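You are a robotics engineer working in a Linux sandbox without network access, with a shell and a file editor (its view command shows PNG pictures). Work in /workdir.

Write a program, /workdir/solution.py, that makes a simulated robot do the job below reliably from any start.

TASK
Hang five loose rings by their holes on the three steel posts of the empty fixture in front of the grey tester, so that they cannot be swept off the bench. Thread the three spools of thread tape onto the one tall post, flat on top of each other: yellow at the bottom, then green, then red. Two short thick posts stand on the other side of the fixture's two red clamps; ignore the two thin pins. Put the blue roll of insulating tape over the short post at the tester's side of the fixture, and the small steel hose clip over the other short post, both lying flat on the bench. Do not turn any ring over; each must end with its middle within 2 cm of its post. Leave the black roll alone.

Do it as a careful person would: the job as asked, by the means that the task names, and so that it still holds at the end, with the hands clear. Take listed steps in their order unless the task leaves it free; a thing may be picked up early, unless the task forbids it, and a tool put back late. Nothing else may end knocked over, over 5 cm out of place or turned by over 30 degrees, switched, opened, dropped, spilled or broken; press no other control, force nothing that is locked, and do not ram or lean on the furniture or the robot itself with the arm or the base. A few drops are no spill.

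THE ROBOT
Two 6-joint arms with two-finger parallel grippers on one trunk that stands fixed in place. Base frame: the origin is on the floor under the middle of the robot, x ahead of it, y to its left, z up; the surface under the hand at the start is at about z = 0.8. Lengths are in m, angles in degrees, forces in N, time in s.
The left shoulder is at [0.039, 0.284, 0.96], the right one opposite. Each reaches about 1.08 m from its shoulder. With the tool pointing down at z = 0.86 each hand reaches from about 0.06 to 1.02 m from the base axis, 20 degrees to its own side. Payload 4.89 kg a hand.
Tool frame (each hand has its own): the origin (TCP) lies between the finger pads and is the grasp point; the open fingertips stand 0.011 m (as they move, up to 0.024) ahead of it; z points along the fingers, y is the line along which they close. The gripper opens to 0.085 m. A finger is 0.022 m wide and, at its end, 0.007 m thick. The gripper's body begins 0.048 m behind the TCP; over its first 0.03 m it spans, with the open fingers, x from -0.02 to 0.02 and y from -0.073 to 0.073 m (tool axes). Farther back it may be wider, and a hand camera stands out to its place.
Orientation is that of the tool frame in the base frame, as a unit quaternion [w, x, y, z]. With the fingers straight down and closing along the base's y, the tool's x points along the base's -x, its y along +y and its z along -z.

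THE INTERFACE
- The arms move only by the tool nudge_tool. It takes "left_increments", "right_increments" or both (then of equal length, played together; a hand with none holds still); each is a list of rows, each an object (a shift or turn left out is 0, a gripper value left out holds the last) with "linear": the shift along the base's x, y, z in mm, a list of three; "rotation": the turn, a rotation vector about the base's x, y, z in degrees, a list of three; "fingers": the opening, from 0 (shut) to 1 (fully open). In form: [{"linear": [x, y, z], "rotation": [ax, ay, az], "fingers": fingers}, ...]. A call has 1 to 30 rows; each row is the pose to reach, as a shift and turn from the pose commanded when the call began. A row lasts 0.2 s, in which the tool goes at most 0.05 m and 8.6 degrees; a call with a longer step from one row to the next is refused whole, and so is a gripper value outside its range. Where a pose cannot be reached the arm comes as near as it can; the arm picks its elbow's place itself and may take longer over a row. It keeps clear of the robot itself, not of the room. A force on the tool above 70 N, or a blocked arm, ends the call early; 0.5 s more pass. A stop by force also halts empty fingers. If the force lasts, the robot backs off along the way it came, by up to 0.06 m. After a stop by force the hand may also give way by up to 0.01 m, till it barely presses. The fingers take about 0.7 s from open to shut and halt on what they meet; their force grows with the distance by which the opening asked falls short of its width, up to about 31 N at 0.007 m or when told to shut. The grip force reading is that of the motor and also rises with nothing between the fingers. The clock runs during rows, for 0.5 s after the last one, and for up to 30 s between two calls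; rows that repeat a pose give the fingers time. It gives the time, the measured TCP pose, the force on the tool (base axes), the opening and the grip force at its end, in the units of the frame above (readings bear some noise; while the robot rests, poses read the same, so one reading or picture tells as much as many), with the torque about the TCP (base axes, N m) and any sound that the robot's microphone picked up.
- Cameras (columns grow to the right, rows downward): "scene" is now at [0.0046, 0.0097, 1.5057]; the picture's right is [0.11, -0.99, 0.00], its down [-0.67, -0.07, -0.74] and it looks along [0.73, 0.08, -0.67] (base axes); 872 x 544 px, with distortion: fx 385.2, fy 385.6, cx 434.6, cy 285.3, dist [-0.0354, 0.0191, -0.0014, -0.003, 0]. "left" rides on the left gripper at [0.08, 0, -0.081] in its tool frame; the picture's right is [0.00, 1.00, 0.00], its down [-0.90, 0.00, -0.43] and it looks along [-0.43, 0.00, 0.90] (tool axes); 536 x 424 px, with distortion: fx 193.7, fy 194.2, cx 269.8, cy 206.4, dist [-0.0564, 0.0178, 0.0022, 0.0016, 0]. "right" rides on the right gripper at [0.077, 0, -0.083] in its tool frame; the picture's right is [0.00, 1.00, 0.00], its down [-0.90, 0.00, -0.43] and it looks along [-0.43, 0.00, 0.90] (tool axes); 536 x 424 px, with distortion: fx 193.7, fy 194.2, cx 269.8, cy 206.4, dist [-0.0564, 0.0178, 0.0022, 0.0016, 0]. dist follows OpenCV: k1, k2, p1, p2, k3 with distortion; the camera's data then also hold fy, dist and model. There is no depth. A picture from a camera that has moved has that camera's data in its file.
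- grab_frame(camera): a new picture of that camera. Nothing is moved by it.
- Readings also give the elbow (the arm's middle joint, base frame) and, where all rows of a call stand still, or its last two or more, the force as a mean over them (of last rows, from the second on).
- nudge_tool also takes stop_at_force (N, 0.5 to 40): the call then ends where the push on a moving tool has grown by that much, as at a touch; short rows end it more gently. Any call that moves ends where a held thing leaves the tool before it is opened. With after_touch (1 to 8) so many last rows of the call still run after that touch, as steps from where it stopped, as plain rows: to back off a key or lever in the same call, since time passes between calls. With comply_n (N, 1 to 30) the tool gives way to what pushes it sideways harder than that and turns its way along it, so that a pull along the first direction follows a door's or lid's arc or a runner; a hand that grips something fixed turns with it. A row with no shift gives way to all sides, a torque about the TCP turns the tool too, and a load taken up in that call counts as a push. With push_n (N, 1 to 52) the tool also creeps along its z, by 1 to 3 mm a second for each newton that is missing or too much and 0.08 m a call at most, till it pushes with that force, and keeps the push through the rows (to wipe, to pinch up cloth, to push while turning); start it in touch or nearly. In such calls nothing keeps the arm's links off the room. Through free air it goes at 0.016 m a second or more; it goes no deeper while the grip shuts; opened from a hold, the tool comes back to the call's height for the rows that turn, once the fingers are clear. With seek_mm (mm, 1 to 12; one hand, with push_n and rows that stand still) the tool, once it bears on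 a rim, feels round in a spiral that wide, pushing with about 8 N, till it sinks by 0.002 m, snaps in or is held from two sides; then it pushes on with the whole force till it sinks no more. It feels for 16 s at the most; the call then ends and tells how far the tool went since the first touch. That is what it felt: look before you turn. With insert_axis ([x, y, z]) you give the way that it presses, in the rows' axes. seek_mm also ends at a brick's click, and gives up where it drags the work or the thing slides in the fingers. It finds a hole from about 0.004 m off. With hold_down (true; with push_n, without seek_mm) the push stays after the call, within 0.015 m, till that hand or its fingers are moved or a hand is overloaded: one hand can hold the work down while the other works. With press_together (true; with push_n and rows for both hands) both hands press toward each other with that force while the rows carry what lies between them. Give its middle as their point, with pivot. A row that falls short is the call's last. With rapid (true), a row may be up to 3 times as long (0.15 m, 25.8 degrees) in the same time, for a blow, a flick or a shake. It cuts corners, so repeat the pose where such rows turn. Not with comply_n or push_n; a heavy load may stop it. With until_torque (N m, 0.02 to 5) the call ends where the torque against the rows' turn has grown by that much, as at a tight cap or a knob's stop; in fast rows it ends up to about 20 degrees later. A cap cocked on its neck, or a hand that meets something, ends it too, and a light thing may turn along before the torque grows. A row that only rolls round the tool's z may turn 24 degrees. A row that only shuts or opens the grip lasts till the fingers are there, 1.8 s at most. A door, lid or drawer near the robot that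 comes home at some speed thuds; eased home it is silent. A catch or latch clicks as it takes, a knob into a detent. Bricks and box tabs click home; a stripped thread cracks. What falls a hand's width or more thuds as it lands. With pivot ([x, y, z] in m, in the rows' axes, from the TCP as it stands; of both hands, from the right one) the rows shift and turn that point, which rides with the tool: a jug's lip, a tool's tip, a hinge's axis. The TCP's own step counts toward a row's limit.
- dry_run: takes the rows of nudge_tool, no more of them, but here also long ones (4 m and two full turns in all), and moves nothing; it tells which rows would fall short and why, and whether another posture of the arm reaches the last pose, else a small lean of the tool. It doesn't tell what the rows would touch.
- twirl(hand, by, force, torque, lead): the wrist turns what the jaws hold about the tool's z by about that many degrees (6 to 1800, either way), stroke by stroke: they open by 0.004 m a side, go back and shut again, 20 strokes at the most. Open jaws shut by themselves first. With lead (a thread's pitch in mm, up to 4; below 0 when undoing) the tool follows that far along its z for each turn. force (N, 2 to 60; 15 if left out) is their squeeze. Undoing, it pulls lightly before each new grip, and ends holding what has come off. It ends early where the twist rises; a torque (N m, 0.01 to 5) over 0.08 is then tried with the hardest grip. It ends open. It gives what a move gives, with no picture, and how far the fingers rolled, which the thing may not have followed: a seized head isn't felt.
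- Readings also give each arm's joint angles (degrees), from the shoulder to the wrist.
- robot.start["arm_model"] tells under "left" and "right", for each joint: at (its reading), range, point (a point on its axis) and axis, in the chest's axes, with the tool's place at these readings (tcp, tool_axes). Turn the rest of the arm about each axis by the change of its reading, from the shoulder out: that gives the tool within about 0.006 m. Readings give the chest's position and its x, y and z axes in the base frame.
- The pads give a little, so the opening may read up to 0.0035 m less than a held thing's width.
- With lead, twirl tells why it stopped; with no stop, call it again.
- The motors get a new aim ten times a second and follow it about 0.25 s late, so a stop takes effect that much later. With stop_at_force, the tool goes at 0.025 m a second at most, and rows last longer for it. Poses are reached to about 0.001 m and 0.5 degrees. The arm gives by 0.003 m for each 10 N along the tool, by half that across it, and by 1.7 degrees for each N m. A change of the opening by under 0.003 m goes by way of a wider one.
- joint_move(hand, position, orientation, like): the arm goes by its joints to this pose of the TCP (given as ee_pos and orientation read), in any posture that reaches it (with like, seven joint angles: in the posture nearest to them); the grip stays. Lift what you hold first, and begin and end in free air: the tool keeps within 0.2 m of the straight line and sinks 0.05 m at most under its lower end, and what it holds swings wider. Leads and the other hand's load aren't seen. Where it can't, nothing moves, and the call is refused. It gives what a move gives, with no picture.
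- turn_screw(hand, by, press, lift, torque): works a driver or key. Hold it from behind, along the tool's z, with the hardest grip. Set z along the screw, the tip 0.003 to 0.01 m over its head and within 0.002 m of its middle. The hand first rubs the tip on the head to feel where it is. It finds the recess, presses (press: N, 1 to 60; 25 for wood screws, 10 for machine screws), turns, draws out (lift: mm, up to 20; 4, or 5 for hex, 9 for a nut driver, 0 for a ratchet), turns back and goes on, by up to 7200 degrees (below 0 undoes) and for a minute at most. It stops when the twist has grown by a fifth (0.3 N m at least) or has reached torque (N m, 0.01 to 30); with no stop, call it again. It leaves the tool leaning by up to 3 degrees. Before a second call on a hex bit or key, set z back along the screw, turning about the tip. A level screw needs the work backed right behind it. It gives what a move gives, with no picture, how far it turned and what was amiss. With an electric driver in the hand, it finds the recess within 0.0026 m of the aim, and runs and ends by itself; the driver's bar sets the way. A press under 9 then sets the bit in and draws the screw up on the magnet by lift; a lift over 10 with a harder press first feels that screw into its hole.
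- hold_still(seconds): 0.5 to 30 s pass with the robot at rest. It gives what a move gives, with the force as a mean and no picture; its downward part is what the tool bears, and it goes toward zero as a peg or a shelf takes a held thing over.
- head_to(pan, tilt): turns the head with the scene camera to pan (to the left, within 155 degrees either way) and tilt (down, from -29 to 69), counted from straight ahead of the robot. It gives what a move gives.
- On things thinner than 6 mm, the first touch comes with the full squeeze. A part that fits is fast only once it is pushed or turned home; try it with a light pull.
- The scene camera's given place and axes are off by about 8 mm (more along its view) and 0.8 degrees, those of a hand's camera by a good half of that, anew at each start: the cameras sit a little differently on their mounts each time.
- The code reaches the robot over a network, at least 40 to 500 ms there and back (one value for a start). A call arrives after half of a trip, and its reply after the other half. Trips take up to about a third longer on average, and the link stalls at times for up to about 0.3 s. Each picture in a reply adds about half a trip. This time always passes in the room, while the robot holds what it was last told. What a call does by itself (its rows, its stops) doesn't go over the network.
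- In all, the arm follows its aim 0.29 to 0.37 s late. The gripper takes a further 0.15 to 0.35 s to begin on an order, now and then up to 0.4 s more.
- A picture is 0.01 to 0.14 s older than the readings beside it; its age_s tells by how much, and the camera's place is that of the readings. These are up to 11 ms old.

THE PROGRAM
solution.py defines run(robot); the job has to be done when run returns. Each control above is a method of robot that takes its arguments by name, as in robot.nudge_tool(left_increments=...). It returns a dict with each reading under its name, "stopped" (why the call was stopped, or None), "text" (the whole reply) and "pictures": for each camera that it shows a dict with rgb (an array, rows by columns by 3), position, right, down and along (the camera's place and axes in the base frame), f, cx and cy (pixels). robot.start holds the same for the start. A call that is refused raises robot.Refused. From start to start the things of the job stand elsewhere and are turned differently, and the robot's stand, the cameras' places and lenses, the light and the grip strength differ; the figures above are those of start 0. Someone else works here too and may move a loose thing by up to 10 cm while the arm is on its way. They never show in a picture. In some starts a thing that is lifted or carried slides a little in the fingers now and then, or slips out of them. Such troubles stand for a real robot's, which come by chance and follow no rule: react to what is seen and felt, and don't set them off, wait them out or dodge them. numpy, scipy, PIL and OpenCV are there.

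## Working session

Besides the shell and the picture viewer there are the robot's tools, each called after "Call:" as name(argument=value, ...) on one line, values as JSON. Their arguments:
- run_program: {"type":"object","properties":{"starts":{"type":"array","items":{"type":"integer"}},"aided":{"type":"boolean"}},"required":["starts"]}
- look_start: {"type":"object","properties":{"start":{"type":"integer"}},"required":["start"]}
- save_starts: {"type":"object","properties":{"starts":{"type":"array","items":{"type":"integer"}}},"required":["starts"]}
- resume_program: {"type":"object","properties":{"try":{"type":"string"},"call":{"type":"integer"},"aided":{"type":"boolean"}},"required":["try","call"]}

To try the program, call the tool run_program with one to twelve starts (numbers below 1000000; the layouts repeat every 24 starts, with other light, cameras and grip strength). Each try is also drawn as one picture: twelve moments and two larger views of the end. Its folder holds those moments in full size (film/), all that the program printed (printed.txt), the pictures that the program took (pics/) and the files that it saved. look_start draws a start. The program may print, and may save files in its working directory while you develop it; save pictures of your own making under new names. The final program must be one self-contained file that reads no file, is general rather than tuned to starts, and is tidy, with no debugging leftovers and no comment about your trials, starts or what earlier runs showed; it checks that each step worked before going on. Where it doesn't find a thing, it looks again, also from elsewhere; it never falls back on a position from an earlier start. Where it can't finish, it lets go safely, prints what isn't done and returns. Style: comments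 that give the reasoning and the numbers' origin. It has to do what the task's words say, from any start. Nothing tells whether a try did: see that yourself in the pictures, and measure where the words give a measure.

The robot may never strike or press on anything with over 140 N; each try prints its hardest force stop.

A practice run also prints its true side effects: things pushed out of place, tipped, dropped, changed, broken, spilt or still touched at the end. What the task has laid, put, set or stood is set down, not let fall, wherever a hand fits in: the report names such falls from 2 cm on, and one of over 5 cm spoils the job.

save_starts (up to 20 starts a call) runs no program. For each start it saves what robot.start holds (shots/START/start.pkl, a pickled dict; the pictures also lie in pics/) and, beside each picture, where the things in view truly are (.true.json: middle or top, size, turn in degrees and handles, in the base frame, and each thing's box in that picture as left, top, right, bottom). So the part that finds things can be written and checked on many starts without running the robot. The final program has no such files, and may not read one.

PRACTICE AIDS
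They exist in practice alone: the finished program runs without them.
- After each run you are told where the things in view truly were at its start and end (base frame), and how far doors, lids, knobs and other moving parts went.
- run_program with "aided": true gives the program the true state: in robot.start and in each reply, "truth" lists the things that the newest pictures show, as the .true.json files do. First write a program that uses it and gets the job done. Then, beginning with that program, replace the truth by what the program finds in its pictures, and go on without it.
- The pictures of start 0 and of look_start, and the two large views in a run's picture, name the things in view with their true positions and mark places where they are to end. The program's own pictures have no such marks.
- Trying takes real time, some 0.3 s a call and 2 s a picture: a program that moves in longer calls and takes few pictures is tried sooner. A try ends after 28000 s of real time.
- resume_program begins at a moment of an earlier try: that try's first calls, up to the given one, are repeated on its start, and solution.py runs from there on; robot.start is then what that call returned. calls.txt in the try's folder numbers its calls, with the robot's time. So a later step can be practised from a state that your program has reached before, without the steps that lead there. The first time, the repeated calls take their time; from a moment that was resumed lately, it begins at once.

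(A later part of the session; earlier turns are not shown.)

```bash
cd /workdir && ls && cat build.sh && wc -l src/* && cat src/p1_model.py src/p2_view.py
```

```text
build.sh
cal2.py
cal3.py
cal_test.py
clamp_test.py
dev.py
grip_test.py
lib.py
off1.py
pics
post_test.py
runs
shots
solution.py
src
start0
t1.py
t2.py
t3.py
t4.py
t5.py
t6.py
t7.py
t8.py
t9.py
v
#!/bin/sh
cd /workdir; cat src/p[1-6]*.py > solution.py; [ "$1" = dbg ] && cat src/z_debug.py >> solution.py; python3 -c "import solution" && wc -l solution.py; awk 'length>100' src/p*.py | head
  189 src/p1_model.py
  185 src/p2_view.py
  230 src/p3_find.py
  124 src/p4_arm.py
  195 src/p5_plan.py
  297 src/p6_job.py
   38 src/x_exp1.py
   59 src/z_debug.py
 1317 total
"""Hang five rings on the posts of the test fixture.

The two hand cameras do all the looking. The program surveys the bench, finds the fixture by
its clamps, corrects each camera's mount on the bench's own texture, and maps what stands in
the way. Each ring is then gripped from outside, carried low, measured in the fingers, lowered
over its post until it bears, and looked at again once it is free.

Lengths are in metres and angles in degrees. A ring's place is the middle of its top face.
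"""
from collections import namedtuple
from functools import lru_cache
from itertools import groupby, product

import cv2
import numpy as np
from scipy import ndimage
from scipy.optimize import least_squares
from scipy.spatial import cKDTree
from scipy.spatial.transform import Rotation

UP = np.array([0.0, 0.0, 1.0])


class Trouble(Exception):
    """A step did not work; the text says what was seen or felt."""


# ------------------------------------------------------------------------------- shapes

def heading(angle):
    """The level unit vector at this angle from the base's x."""
    return np.array([np.cos(np.radians(angle)), np.sin(np.radians(angle)), 0.0])


def turn(angle):
    """The matrix that turns about the vertical."""
    return np.array([heading(angle), heading(angle + 90), UP]).T


def wrap(angle):
    return (angle + 180) % 360 - 180


def spaced(low, high, step):
    return np.linspace(low, high, int(np.ceil(abs(high - low) / step)) + 1)


def block(xs, ys, zs, step=0.004):
    """Points on the surface of a box that spans these ranges."""
    grid = np.stack(np.meshgrid(*(spaced(*r, step) for r in (xs, ys, zs)), indexing="ij"), -1)
    skin = np.ones(grid.shape[:3], bool)
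    skin[1:-1, 1:-1, 1:-1] = False
    return grid[skin]


def bar(start, end, across, width, thickness, step=0.004):
    """Points on a box from start to end, with its width along the unit vector `across`."""
    along = np.subtract(end, start)
    length = np.linalg.norm(along)
    axes = np.array([along / length, across, np.cross(along / length, across)])
    return start + block((0, length), (-width / 2, width / 2),
                         (-thickness / 2, thickness / 2), step) @ axes


def drum(radius, low, high, step=0.004):
    """Points on the wall of an upright cylinder."""
    rim = [radius * heading(a) for a in spaced(0, 360, np.degrees(step / radius))]
    return np.vstack([rim + z * UP for z in spaced(low, high, step)])


# --------------------------------------------------------------------------- the things
# All sizes in this section were measured on the things in calibrated hand-camera pictures.

# The fixture's own frame lies on the bench midway between its clamps, with x toward the
# tester. Each post is given by the middle of its top.
POSTS = {"tall": (-0.020, 0.097, 0.055), "far": (0.043, -0.053, 0.022),
         "near": (-0.044, -0.053, 0.022)}
POST_RADIUS = 0.005
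HANDLE = (0.129, 0.0, 0.072)  # the middle of the rear clamp's red handle
CLAMP_FOOT = (0.080, 0.0, 0.005)


def clamp_points():
    """The two open clamps and the two thin pins; one half is the other turned round."""
    y = (0, 1, 0)
    half = np.vstack([
        block((0.067, 0.094), (-0.021, 0.021), (0, 0.008)),  # foot with its screws
        block((0.067, 0.096), (-0.008, 0.008), (0, 0.030)),  # body
        bar((0.093, 0, 0.014), (0.116, 0, 0.052), y, 0.016, 0.020),  # lever
        bar((0.118, 0, 0.055), (0.141, 0, 0.087), y, 0.016, 0.024),  # handle
        block((0.066, 0.082), (-0.007, 0.007), (0.030, 0.064)),  # raised arm
        block((0.054, 0.088), (-0.007, 0.007), (0.046, 0.064)),  # spindle
        drum(0.002, 0, 0.016) + (0.040, 0.029, 0)])  # thin pin
    return np.vstack([half, half @ turn(180).T])


class Ring:
    """A loose ring: its shape, its looks, and where it was last seen.

    `marks` are the circles on its top face that are measured: a radius, and whether the
    `tint` channel rises (+1) or falls (-1) outward there, or peaks (0).
    """

    def __init__(self, name, tint, radius, hole, height, marks, post=None, under=None):
        self.name, self.tint, self.marks = name, tint, marks
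        self.radius, self.hole, self.height = radius, hole, height
        self.post, self.under = post, under
        self.is_clip = len(marks) == 1
        self.squeeze = 2 * radius - 0.010  # the opening asked for; 7 mm short gives full force
        self.place, self.tilt = None, np.zeros(2)
        self.yaw = 0.0  # the way from the clip's middle to its screw
        self.hung = False

    def flat(self):
        return not self.tilt.any()

    def body(self, yaw):
        """Points on its outside, from the middle of its top face."""
        points = np.vstack([drum(r, -self.height, 0) for r in (self.hole, self.radius)])
        if self.is_clip:
            points = np.vstack([points, block(*CLIP_SCREW, (-self.height, 0)) @ turn(yaw).T])
        return points


CLIP_SCREW = ((0.0095, 0.0165), (-0.009, 0.013))  # screw and housing: outward, sideways


def make_rings():
    """The five rings in the order of the job, and the black roll that is only steered round."""
    spool = (0.027, 0.012, 0.015, [(0.012, 1), (0.027, -1)])
    roll = ("pale", 0.031, 0.0165, 0.019, [(0.0165, 1), (0.0205, -1)])  # marks: cardboard core
    yellow = Ring("yellow spool", "yellow", *spool, "tall")
    green = Ring("green spool", "green", *spool, "tall", yellow)
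    red = Ring("red spool", "red", *spool, "tall", green)
    blue = Ring("blue roll", *roll, "far")
    clip = Ring("hose clip", "pale", 0.0095, 0.0088, 0.008, [(0.0092, 0)], "near")
    return [yellow, green, red, blue, clip, Ring("black roll", *roll)]


# -------------------------------------------------------------------------- the gripper

OPEN = 0.085
PAD_HALF_WIDTH = 0.011
PLAY = 0.014  # by how much the fingers stand wider than a ring that they come down on


def tip_ahead(gap):
    """How far the fingertips stand ahead of the TCP.

    They swing on 57.5 mm links, which gives the stated 11 mm when open and 24 mm when shut.
    """
    return np.sqrt(0.0575 ** 2 - (gap / 2 - 0.0055) ** 2) - 0.0331


def gripper_parts(gap):
    """The convex parts that the hand's own camera can see, as points in the tool frame.

    The sizes are the stated ones, filled in from side views of the gripper.
    """
    y, tip, x = gap / 2, tip_ahead(gap), (1, 0, 0)
    pad = (-PAD_HALF_WIDTH, PAD_HALF_WIDTH)
    finger = [
        block(pad, (y, y + 0.007), (tip - 0.038, tip)),
        block(pad, (y + 0.007, y + 0.0135), (tip - 0.038, tip - 0.008), 0.007),
        block((-0.0135, 0.0135), (y, y + 0.016), (tip - 0.052, tip - 0.037), 0.007),
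        block((-0.0135, 0.0135), (y + 0.016, y + 0.031), (tip - 0.057, tip - 0.042), 0.007),
        bar((0, y + 0.008, tip - 0.047), (0, 0.013, -0.077), x, 0.038, 0.013, 0.007),
        bar((0, y + 0.025, tip - 0.049), (0, 0.061, tip - 0.101), x, 0.027, 0.014, 0.007)]
    palm = block((-0.016, 0.016), (-0.042, 0.042), (-0.097, -0.048), 0.007)
    return finger + [part * (1, -1, 1) for part in finger] + [palm]


@lru_cache(maxsize=None)
def hand_points(gap):
    """The whole hand in the tool frame: gripper, wrist, the box on its back, and camera."""
    return np.vstack(gripper_parts(gap) + [
        drum(0.038, -0.180, -0.097, 0.010),
        block((-0.053, -0.032), (-0.016, 0.016), (-0.122, -0.080), 0.007),
        block((0.037, 0.100), (-0.016, 0.016), (-0.122, -0.079), 0.007)])


def tool_axes(yaw, lean):
    """The tool's orientation: fingers down, then leant toward `yaw`, camera trailing.

    The fingers always close along a level line, so a ring gripped flat stays flat at any yaw.
    """
    c, s = np.cos(np.radians(lean)), np.sin(np.radians(lean))
    return turn(yaw) @ np.array([[-c, 0, s], [0, 1, 0], [-s, 0, -c]])


# ----------------------------------------------------------------------------- pictures

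def ground_grid(middle, half, step, z):
    """A level square of points; rows run along the base's x and columns along its y."""
    line = np.arange(-round(half / step), round(half / step) + 1) * step
    return np.stack(np.broadcast_arrays(middle[0] + line[:, None], middle[1] + line, z), -1)


class View:
    """One picture from a hand camera, with the geometry to measure in it."""

    def __init__(self, picture, mount, tcp, axes, gap):
        self.picture, self.tcp, self.axes, self.gap = picture, tcp, axes, gap
        self.mount = mount  # shift and turn of the camera on its mount, shared by the hand
        self.frame = np.array([picture[k] for k in ("right", "down", "along")])
        # The stated principal point counts from the pixels' corners, OpenCV from their middles.
        self.lens = np.array([[picture["f"], 0, picture["cx"] - 0.5],
                              [0, picture["fy"], picture["cy"] - 0.5], [0, 0, 1]])
        self.hidden = None
        self.mask_gripper()

    def camera(self, mount=None):
        mount = self.mount if mount is None else mount
        return (self.picture["position"] + mount[:3] @ self.frame,
                Rotation.from_rotvec(mount[3:]).as_matrix().T @ self.frame)

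    def pixels(self, points, mount=None):
        eye, frame = self.camera(mount)
        local = (points - eye) @ frame.T
        depth = np.maximum(local[..., 2], 1e-3)  # what is behind the lens lands far outside
        x, y = (np.clip(local[..., i] / depth, -3, 3) for i in (0, 1))
        k1, k2, p1, p2, k3 = self.picture["dist"]
        r2 = x * x + y * y
        gain = 1 + r2 * (k1 + r2 * (k2 + r2 * k3))
        bent = np.stack([x * gain + 2 * p1 * x * y + p2 * (r2 + 2 * x * x),
                         y * gain + 2 * p2 * x * y + p1 * (r2 + 2 * y * y)], -1)
        return bent * self.lens.diagonal()[:2] + self.lens[:2, 2]

    def on_plane(self, points, origin, normal=UP, mount=None):
        """Slide points along their lines of sight onto a plane.

        With `mount`, the same pixels are traced for that mount instead of the present one.
        """
        eye, frame = self.camera()
        sight = (points - eye) @ frame.T
        eye, frame = self.camera(mount)
        sight = sight @ frame
        return eye + sight * ((origin - eye) @ normal / (sight @ normal))[..., None]

    def mask_gripper(self):
        """Mark the pixels that the gripper covers; a mount 6 mm off moves them by 12 px."""
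        mask = np.zeros(self.picture["rgb"].shape[:2], np.uint8)
        for part in gripper_parts(self.gap):
            outline = cv2.convexHull(self.pixels(self.tcp + part @ self.axes.T).astype(np.float32))
            cv2.fillConvexPoly(mask, outline.round().astype(np.int32), 1)
        grow = 3 if self.mount.any() else 25
        self.hidden = cv2.dilate(mask, np.ones((grow, grow), np.uint8)) > 0

    def channel(self, name):
        """One number a pixel that sets a kind of thing off against the blue bench."""
        r, g, b = np.moveaxis(self.picture["rgb"].astype(np.float32), -1, 0)
        if name == "yellow":
            return np.minimum(r, g) - b
        if name == "green":
            return g - np.maximum(r, b)
        if name == "red":
            return r - np.maximum(g, b) - np.maximum(g - b, 0)
        if name == "pale":  # steel and cardboard; the bench is darkest in red
            return 0.7 * r + 0.3 * g
        blueness = (b - r) / (b + 20)  # bench 0.5 to 0.9, grey things under 0.2
        if name == "blue":
            return blueness
        bench = (blueness > 0.38) & (b > 75) & (b > g)
        return cv2.erode(bench.astype(np.float32), np.ones((3, 3), np.uint8))

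    def sample(self, name, points):
        """A channel at a 2-D array of points; NaN where the camera does not see them."""
        image = np.where(self.hidden, np.float32("nan"), self.channel(name))
        where = self.pixels(points).astype(np.float32)
        return cv2.remap(image, where, None, cv2.INTER_LINEAR, borderValue=np.nan)

    def footprint(self, points):
        """The length on a level surface that a pixel covers there, in the worst direction."""
        offset = points - self.camera()[0]
        return (offset ** 2).sum(-1) / np.maximum(-offset[..., 2], 1e-3) / self.picture["f"]


def mean_seen(maps, fewest=1):
    """The mean over the views that see each point; 0 where too few do."""
    total = count = 0
    for values in maps:
        total, count = total + np.nan_to_num(values), count + np.isfinite(values)
    return np.where(count >= fewest, total / np.maximum(count, 1), 0).astype(np.float32)


def correlate(image, template, weight, faint):
    """Normalised correlation with a template; NaN where under 60 % of it is in view.

    Contrast as low as `faint` is taken for grain and scores little.
    """
    seen = np.isfinite(image)
    if not seen.any():
        return image
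    image = np.where(seen, image - np.median(image[seen]), 0).astype(np.float32)
    weight = (weight / weight.sum()).astype(np.float32)
    variance = cv2.filter2D(image ** 2, -1, weight) - cv2.filter2D(image, -1, weight) ** 2
    spread = np.sqrt(np.maximum(variance, 0) + faint ** 2)
    spread[cv2.filter2D(seen.astype(np.float32), -1, weight) < 0.6] = np.nan
    template = template - (template * weight).sum()
    kernel = template * weight / np.sqrt((template ** 2 * weight).sum())
    return cv2.filter2D(image, -1, kernel.astype(np.float32)) / spread


def peaks(score, apart, least):
    """The (row, column) of local maxima over `least`, best first."""
    found = np.argwhere((score == ndimage.maximum_filter(score, apart)) & (score > least))
    return sorted(map(tuple, found), key=lambda cell: -score[cell])


# -------------------------------------------------------------------- camera calibration

def match_texture(views, middle, search):
    """Pairs of points in two views that show the same patch of the bench near `middle`."""
    step, patch = 0.001, 11  # 23 mm patches hold a few scratches or specks
    grid = ground_grid(middle, 0.22, step, middle[2])
    images, usable = [], []
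    for view in views:
        image = np.log(view.sample("pale", grid) + 20)
        seen = np.isfinite(image) & (view.footprint(grid) < 0.004)
        image = np.nan_to_num(image, nan=4.5)
        # Glare wanders with the viewpoint, but is smooth: keep the fine detail only.
        detail = cv2.GaussianBlur(image, (0, 0), 0.9) - cv2.GaussianBlur(image, (0, 0), 3)
        images.append(np.tanh(detail / 0.06))
        usable.append(cv2.erode(seen.astype(np.uint8), np.ones((29, 29)), borderValue=0))
    pairs, wide = [], patch + search
    for i, first in enumerate(images):
        corners = cv2.goodFeaturesToTrack(first, 150, 0.003, 14, mask=usable[i], blockSize=15)
        corners = [] if corners is None else corners.reshape(-1, 2).astype(int)
        for j, second in enumerate(images):
            found = []
            for c, r in corners if j != i else ():
                if not (usable[j][r, c] and wide <= min(r, c) and max(r, c) < len(grid) - wide):
                    continue
                score = cv2.matchTemplate(
                    second[r - wide:r + wide + 1, c - wide:c + wide + 1],
                    first[r - patch:r + patch + 1, c - patch:c + patch + 1], cv2.TM_CCOEFF_NORMED)
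                _, best, _, (u, v) = cv2.minMaxLoc(score)
                if best > 0.65 and 0 < min(u, v) and max(u, v) < 2 * search:
                    shift = [v + vertex(*score[v - 1:v + 2, u]) - search,
                             u + vertex(*score[v, u - 1:u + 2]) - search, 0]
                    found.append((grid[r, c], grid[r, c] + step * np.array(shift)))
            if found:
                pairs.append((views[i], views[j], *np.swapaxes(found, 0, 1)))
    return pairs


def vertex(before, peak, after):
    """Where the parabola through three samples tops, from the middle one."""
    return 0.5 * (before - after) / min(before - 2 * peak + after, -1e-9)


def calibrate(views, middle):
    """Correct the views' common mount until they agree on the bench; tell whether they do.

    The stated mount is some 5 mm and half a degree off, more than the clip's play on its post.
    """
    def misses(mount):  # in pixels: lengths on the bench would reward a shrunken world
        return np.concatenate([
            b.pixels(a.on_plane(in_a, middle, mount=mount), mount) - b.pixels(in_b)
            for a, b, in_a, in_b in pairs]).ravel()

    shared = views[0].mount
    for search, scales in ((22, (3, 1, 0.3)), (4, (0.25,))):
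        pairs, mount = match_texture(views, middle, search), shared.copy()
        if not pairs:
            return False
        for scale in scales:  # a robust loss drops what stands above the bench
            mount = least_squares(misses, mount, loss="cauchy", f_scale=scale, x_scale=0.001).x
        agree = np.linalg.norm(misses(mount).reshape(-1, 2), axis=1) < 0.6
        shared[:] = mount
        for view in views:
            view.mask_gripper()
    return agree.sum() > 100 and agree.mean() > 0.5 and np.linalg.norm(shared[:3]) < 0.025
```

```bash
cd /workdir && cat src/p3_find.py src/p4_arm.py
```

```text
# ------------------------------------------------------------------------ finding things

def find_fixture(views, bench):
    """Likely (origin, yaw) of the fixture, best first.

    It shows as two red handles at their height and distance, each with a steel foot, and bare
    bench between them; the other fixtures hold pumps. Its x is taken to point away from us.
    """
    step = 0.004
    grid = ground_grid((0.75, 0), 0.5, step, bench)
    red = mean_seen((np.clip(v.sample("red", grid + HANDLE[2] * UP) / 60, 0, 1) for v in views), 2)
    solid = mean_seen((1 - v.sample("bench", grid + CLAMP_FOOT[2] * UP) for v in views), 2)
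    # A handle is a small red spot; red all round it would be a bin or the spool.
    handle = np.maximum(cv2.blur(red, (4, 4)) - cv2.blur(red, (15, 15)), 0)
    foot, bare = cv2.blur(solid, (6, 6)), 1 - cv2.blur(solid, (12, 12))
    clues = [(handle, HANDLE), (foot, CLAMP_FOOT), (bare, (0.02, 0.05, 0))]
    yaws = np.arange(-45, 46, 2.5)
    scores = np.array([np.prod([
        ndimage.shift(image, side * (turn(yaw) @ where)[:2] / step, order=1)
        for image, where in clues for side in (1, -1)], 0) for yaw in yaws])
    return [(grid[cell], yaws[scores[:, cell[0], cell[1]].argmax()])
            for cell in peaks(scores.max(0), 15, 0.002)]


def find_post(views, guess, within):
    """The middle of a post's top near `guess`, or None: a pale disc that all views share."""
    step = 0.00025
    grid = ground_grid(guess, within + 0.009, step, guess[2])
    radius = np.linalg.norm(ground_grid((0, 0), 0.008, step, 0), axis=-1)
    disc = np.clip((POST_RADIUS - radius) / 0.002 + 0.4, 0, 1)
    score = mean_seen(correlate(view.sample("pale", grid), disc, radius < 0.008, 8)
                      for view in views)
    score[np.linalg.norm(grid - guess, axis=-1) > within] = 0
    best = np.unravel_index(score.argmax(), score.shape)
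    return grid[best] if score[best] > 0.55 else None


def fixture_pose(posts):
    """The fixture's (origin, yaw) from its posts' tops, or None if they are not its pattern."""
    model, seen = (np.array([tops[name] for name in POSTS]) for tops in (POSTS, posts))
    a, b = ((tops - tops.mean(0)) @ (1, 1j, 0) for tops in (model, seen))
    yaw = np.degrees(np.angle(np.vdot(a, b)))
    origins = seen - model @ turn(yaw).T
    return (origins.mean(0), yaw) if np.ptp(origins, axis=0).max() < 0.005 else None


def rim_score(image, step):
    """How plainly the clip's thin bright rim runs round each point, in grey levels.

    The rim must outshine the shaded hole on every spoke, and what lies outside on two thirds of
    them; the screw takes up the rest.
    """
    def at(radius):
        return np.array([ndimage.shift(image, -radius / step * heading(angle)[:2], order=1,
                                       cval=np.nan) for angle in range(0, 360, 30)])

    rim = at(0.0092)
    over_hole, over_outside = np.sort(rim - at(0.0045), 0), np.sort(rim - at(0.0135), 0)
    return np.minimum(over_hole[0], over_outside[4])


def spot_ring(ring, views, guess, within):
    """Rough places of what looks like this ring near `guess`, best first."""
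    step = 0.001 if ring.is_clip else 0.002
    grid = ground_grid(guess, within + 0.035, step, guess[2])
    total = weights = 0
    for view in views:  # one picture from straight above, made mostly of the nearest views
        image = view.sample(ring.tint, grid)
        weight = np.isfinite(image) * np.maximum(0.006 / view.footprint(grid) - 1, 0) ** 4
        total, weights = total + weight * np.nan_to_num(image), weights + weight
    image = (total / np.where(weights > 0, weights, np.nan)).astype(np.float32)
    if ring.is_clip:
        score, least = rim_score(cv2.GaussianBlur(image, (3, 3), 0.7), step), 2
    else:
        if ring.tint != "pale":  # even out the colour, which glare bleaches in places
            image = np.clip(image, 0, 45)
        (inner, _), (outer, _) = ring.marks
        radius = np.linalg.norm(ground_grid((0, 0), outer + 0.007, step, 0), axis=-1)
        band = np.clip(np.minimum(radius - inner, outer - radius) / 0.003 + 0.5, 0, 1)
        score, least = correlate(image, band, radius < outer + 0.007, 6), 0.4
    score = np.where(np.linalg.norm(grid - guess, axis=-1) < within, np.nan_to_num(score), 0)
    return [grid[cell] for cell in peaks(score, int(0.02 / step), least)]


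def tilted(tilt):
    """The axes of a ring whose top is tilted by this level rotation vector (radians)."""
    return Rotation.from_rotvec([tilt[0], tilt[1], 0]).as_matrix()


def trace_marks(ring, view, place, tilt, search):
    """Points on a ring's marks found along 48 spokes: (points, radii, spokes in view)."""
    spokes = np.array([heading(a) for a in np.arange(0, 360, 7.5)]) @ tilted(tilt).T
    step = 0.0002
    blur = 0.8 * np.linalg.norm(place - view.camera()[0]) / view.picture["f"] / step  # 0.8 px
    pad = int(3 * blur) + 1
    offsets = np.arange(-round(search / step) - pad, round(search / step) + pad + 1) * step
    points, radii, in_view = [np.empty((0, 3))], [[]], 0
    for radius, kind in ring.marks:
        rays = place + spokes[:, None] * (radius + offsets)[:, None]
        values = view.sample(ring.tint, rays)
        if kind:
            response = kind * blur * ndimage.gaussian_filter1d(values, blur, order=1, truncate=3)
        else:
            response = (ndimage.gaussian_filter1d(values, 0.5 * blur, truncate=3)
                        - ndimage.gaussian_filter1d(values, 1.5 * blur, truncate=2))
        response = response[:, pad:-pad]
        in_view += np.isfinite(response[:, response.shape[1] // 2]).sum()
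        response = np.nan_to_num(response)
        best, rows = response.argmax(1), np.arange(len(spokes))
        good = (response[rows, best] > 3) & (best > 0) & (best < response.shape[1] - 1)  # grain: 1
        points.append(rays[rows, best + pad][good])
        radii.append(np.full(good.sum(), radius))
    return np.vstack(points), np.concatenate(radii), in_view


FLAT = (1, 1, 1e-5, 1e-4, 1e-4)  # priors for a ring that is known to lie flat at its height
LOOSE = (1, 1, 0.01, 0.3, 0.3)


def fit_ring(ring, views, guess, freedom=FLAT, tilt=(0, 0)):
    """Fit a ring's marks in the views: (place, tilt, the share of its outline that fits).

    `freedom` says how far x, y, z (m) and the two tilts (radians) may well be from the guess.
    """
    start = np.r_[guess, tilt]

    def misses(pose):  # in units of a third of a pixel, about the scatter of a traced point
        normal, parts = tilted(pose[3:])[:, 2], []
        for view, (points, radii, _) in zip(views, traced):
            spokes = view.on_plane(points, pose[:3], normal) - pose[:3]
            length = np.linalg.norm(spokes, axis=1)
            ends = [view.pixels(pose[:3] + spokes * scale[:, None])
                    for scale in (radii / length, np.ones_like(length))]
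            parts.append(3 * np.sign(length - radii) * np.linalg.norm(ends[1] - ends[0], axis=1))
        return np.concatenate(parts)

    def cost(pose):  # the traced points get a Cauchy loss, the priors a plain one
        miss = misses(pose)
        return np.r_[np.sign(miss) * np.sqrt(2 * np.log1p(miss ** 2 / 2)), (pose - start) / freedom]

    pose = start
    for search in (0.0035, 0.0025, 0.002):
        traced = [trace_marks(ring, view, pose[:3], pose[3:], search) for view in views]
        if sum(len(points) for points, _, _ in traced) < 12:
            return pose[:3], pose[3:], 0.0
        pose = least_squares(cost, pose, x_scale=(1, 1, 1, 40, 40), method="lm", ftol=1e-3).x
    in_view = max(sum(count for _, _, count in traced), 24 * len(ring.marks))
    return pose[:3], pose[3:], (np.abs(misses(pose)) < 2.5).sum() / in_view


def screw_yaw(view, place):
    """The way from the clip's middle to its screw, and how well the screw shows there."""
    out, side = np.meshgrid(spaced(0.0105, 0.021, 0.0005), spaced(-0.018, 0.018, 0.0005))
    local = np.stack([out.ravel(), side.ravel(), np.full(out.size, -0.001)], -1)
    (near, far), (left, right) = CLIP_SCREW
    screw = ((out < far) & (out > near) & (side > left) & (side < right)).ravel()
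    yaws = np.arange(-180, 180, 2.0)
    steel = -view.sample("blue", place + np.array([local @ turn(yaw).T for yaw in yaws]))
    pale = view.sample("pale", place + np.array([local @ turn(yaw).T for yaw in yaws]))
    looks = np.nan_to_num(np.clip(steel + 0.45, 0, 0.35) / 0.35 * np.clip(pale / 110, 0, 1))
    score = looks[:, screw].mean(1) - looks[:, ~screw].mean(1)
    return yaws[score.argmax()], score.max()


def is_blue(view, place):
    """Whether the tape round a roll's core is blue rather than black."""
    tape = view.sample("blue", place + drum(0.0255, 0, 0)[None])
    return np.isfinite(tape).any() and np.nanmedian(tape) > 0.24


def find_ring(ring, views, guess, within):
    """Look for a ring near `guess`; note where and how it lies, and tell whether it was seen."""
    def sharpness(view, place):
        outline = view.sample("pale", place + drum(ring.radius, 0, 0)[None])
        return np.isfinite(outline).mean() ** 2 / view.footprint(place)

    best = 0.5  # true rings fit with 0.55 to 1 of their outline, other things with under 0.4
    for spot in spot_ring(ring, views, guess, within)[:20] + [guess] * (within < 0.02):
        view = max(views, key=lambda view: sharpness(view, spot))
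        place, _, share = fit_ring(ring, [view], spot)
        tilt, yaw = np.zeros(2), 0.0
        if share < 0.8 and view.footprint(spot) < 0.0014:  # it may lean or lie on something
            raised, leaning, better = fit_ring(ring, [view], spot, LOOSE)
            leans = np.linalg.norm(leaning) > np.radians(8)
            if better > max(share + 0.2, 0.65) and (leans or abs(raised[2] - spot[2]) > 0.005):
                place, tilt, share = raised, leaning * leans, better - 0.1
        if ring.is_clip:
            yaw, plain = screw_yaw(view, place)
            share *= min(plain / 0.55, 1)
        elif ring.tint == "pale" and is_blue(view, place) != ("blue" in ring.name):
            continue
        if share > best:
            best, ring.place, ring.tilt, ring.yaw = share, place, tilt, yaw
        if best > 0.8:
            break
    return best > 0.5


LOWEST_MAPPED = 0.025


def map_heights(views, grid):
    """The height of whatever stands 25 mm or more over each point of the bench.

    A spot in the air is free if some view sees bare bench through it. Lower things cannot be
    told from stains this way, but the hand travels above them and comes down by feel.
    """
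    bare = [view.sample("bench", grid) for view in views]
    outline = cv2.convexHull(cv2.findNonZero((mean_seen(bare) > 0.9).astype(np.uint8)))
    on_bench = cv2.erode(cv2.fillConvexPoly(np.zeros(grid.shape[:2], np.uint8), outline, 1),
                         np.ones((7, 7), np.uint8), borderValue=0) > 0
    step = grid[1, 0, 0] - grid[0, 0, 0]
    heights, standing = np.zeros(grid.shape[:2]), on_bench.copy()
    for height in np.arange(LOWEST_MAPPED, 0.25, 0.005):
        spots, witnesses = grid + height * UP, 0
        for view in views:
            if view.camera()[0][2] < spots[0, 0, 2] + 0.03:
                continue
            through = view.sample("bench", spots)
            standing &= ~(through > 0.99)
            if not heights.any():  # sights that end beside the bench prove nothing
                ends = (view.on_plane(spots, grid[0, 0]) - grid[0, 0])[..., :2] / step
                witnesses += np.isfinite(through) & ndimage.map_coordinates(
                    on_bench, np.moveaxis(ends, -1, 0), order=0)
        if not heights.any():
            standing &= witnesses >= 2
        heights[standing] = height + 0.005
    return heights


# --------------------------------------------------------------------------------- arms

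# Lengths of a row. The arm stops 0.3 s late, so at CREEP a touch ends with some 6 N more.
FAST, SLOW, CREEP = 0.030, 0.005, 0.0012
TOUCH, BUMP = 3, 5  # forces that end a guarded move; the readings scatter by 0.5 N


def along(corners, step):
    """Poses on the way through these corners, at most `step` and 5.5 degrees apart."""
    path = []
    for a, b in zip(corners, corners[1:]):
        count = int(max(np.linalg.norm((b - a)[:3]) / step, np.abs(b - a)[3:].sum() / 5.5)) + 1
        path.extend(np.linspace(a, b, count + 1)[1:])


def shifted(pose, shift):
    return pose + np.r_[shift, 0, 0]


def placed(points, pose):
    """Points of the tool frame in the base frame."""
    return pose[:3] + points @ tool_axes(*pose[3:]).T


class Arm:
    """One arm with its hand and camera. A pose is (x, y, z, yaw, lean) of the TCP."""

    def __init__(self, robot, side):
        self.robot, self.side = robot, side
        self.sign = 1 if side == "left" else -1
        self.mount = np.zeros(6)
        self.views = []  # of the survey
        self.posts = {}  # as this hand's camera sees them
        self.load = self.held = None  # the ring in the fingers, and its place in the tool frame
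        self.way_out = []  # the poses by which it leaves a tight place
        self.read(robot.start)
        self.pose, self.aim_axes = np.zeros(5), self.axes
        self.trust_readings(1)

    def read(self, reply):
        w, x, y, z = reply[self.side + "_orientation"]
        self.tcp = np.array(reply[self.side + "_ee_pos"])
        self.axes = Rotation.from_quat([x, y, z, w]).as_matrix()
        self.gap = reply[self.side + "_finger_gap"]

    def trust_readings(self, share):
        """Move our idea of the commanded pose, which rows count from, toward the measured one."""
        off = Rotation.from_matrix(self.axes @ self.aim_axes.T).as_rotvec()
        self.aim_axes = Rotation.from_rotvec(share * off).as_matrix() @ self.aim_axes
        yaw = np.degrees(np.arctan2(-self.aim_axes[0, 1], self.aim_axes[1, 1]))
        self.pose = np.r_[self.pose[:3] + share * (self.tcp - self.pose[:3]),
                          self.pose[3] + wrap(yaw - self.pose[3]),
                          np.degrees(np.arcsin(-self.aim_axes[2, 0]))]

    def nudge(self, rows, **options):
        try:
            reply = self.robot.nudge_tool(**{self.side + "_increments": rows}, **options)
        except self.robot.Refused as refusal:
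            raise Trouble(f"a move was refused: {refusal}") from refusal
        self.read(reply)
        return reply["stopped"]

    def glide(self, corners, step=FAST, guard=None):
        """Go through these poses; tell whether the hand got there untouched."""
        path = along([self.pose, *corners], step)
        for part in np.array_split(path, -(-len(path) // 29)):
            rows = [{"linear": (1000 * (pose - self.pose)[:3]).tolist(),
                     "rotation": Rotation.from_matrix(tool_axes(*pose[3:]) @ self.aim_axes.T)
                     .as_rotvec(degrees=True).tolist()} for pose in part]
            rows.append(rows[-1])  # lets the arm settle
            stopped = self.nudge(rows, **({"stop_at_force": guard} if guard else {}))
            short = np.linalg.norm(self.tcp - part[-1, :3]) > 0.006
            # Each call lands about 0.5 mm off by chance, so a reading counts for a part only.
            self.pose, self.aim_axes = part[-1], tool_axes(*part[-1, 3:])
            self.trust_readings(1 if stopped or short else 0.2)
            if self.load and not self.holds():
                raise Trouble(f"the {self.load.name} left the fingers")
            if stopped:
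                return False
            if short:
                raise Trouble(f"the {self.side} arm fell short")
        return True

    def go(self, corners, step=FAST, guard=None):
        """Go through poses where nothing should be touched."""
        if not self.glide(corners, step, guard):
            raise Trouble(f"the {self.side} hand touched something on its way")

    def set_gap(self, gap):
        if abs(gap - self.gap) > 0.003:  # a smaller change would open wider first
            self.nudge([{"fingers": float(min(gap / OPEN, 1))}])

    def holds(self):
        """Whether something keeps the fingers from shutting as far as they were told."""
        return self.gap > self.load.squeeze + 0.003

    def load_place(self):
        return self.tcp + self.axes @ self.held

    def look(self):
        picture = self.robot.grab_frame(camera=self.side)["pictures"][self.side]
        return View(picture, self.mount, self.tcp, self.axes, self.gap)

    def reaches(self, pose):
        """Whether the pose is in reach. The lengths are those of robot.start["arm_model"]."""
        fingers = tool_axes(*pose[3:])[:, 2]
        wrist = pose[:3] - 0.242 * fingers - (0.06, 0.42 * self.sign, 0.96)
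        distance = np.hypot(*wrist[:2])
        if distance < 0.28:
            return False
        # The links lie in an upright plane, 0.134 m beside the wrist, and stretch to 0.817 m.
        course = np.degrees(np.arctan2(wrist[1], wrist[0])
                            + self.sign * np.arcsin(0.134 / distance))
        link = np.array([-fingers[2], fingers @ heading(course)])
        out, up = (wrist @ heading(course), wrist[2]) - 0.1 * link / np.linalg.norm(link)
        # Below the shoulder the wrist's housing would come down among the things on the bench.
        return np.hypot(out, up) < 0.808 and up > 0 and abs(pose[3] - course) < 165

    def within_reach(self, pose):
        """The pose, drawn toward the arm's own side of the bench until it is in reach."""
        home = np.r_[0.55, 0.25 * self.sign, pose[2:]]
        return next((p for p in np.linspace(pose, home, 40) if self.reaches(p)), home)
```

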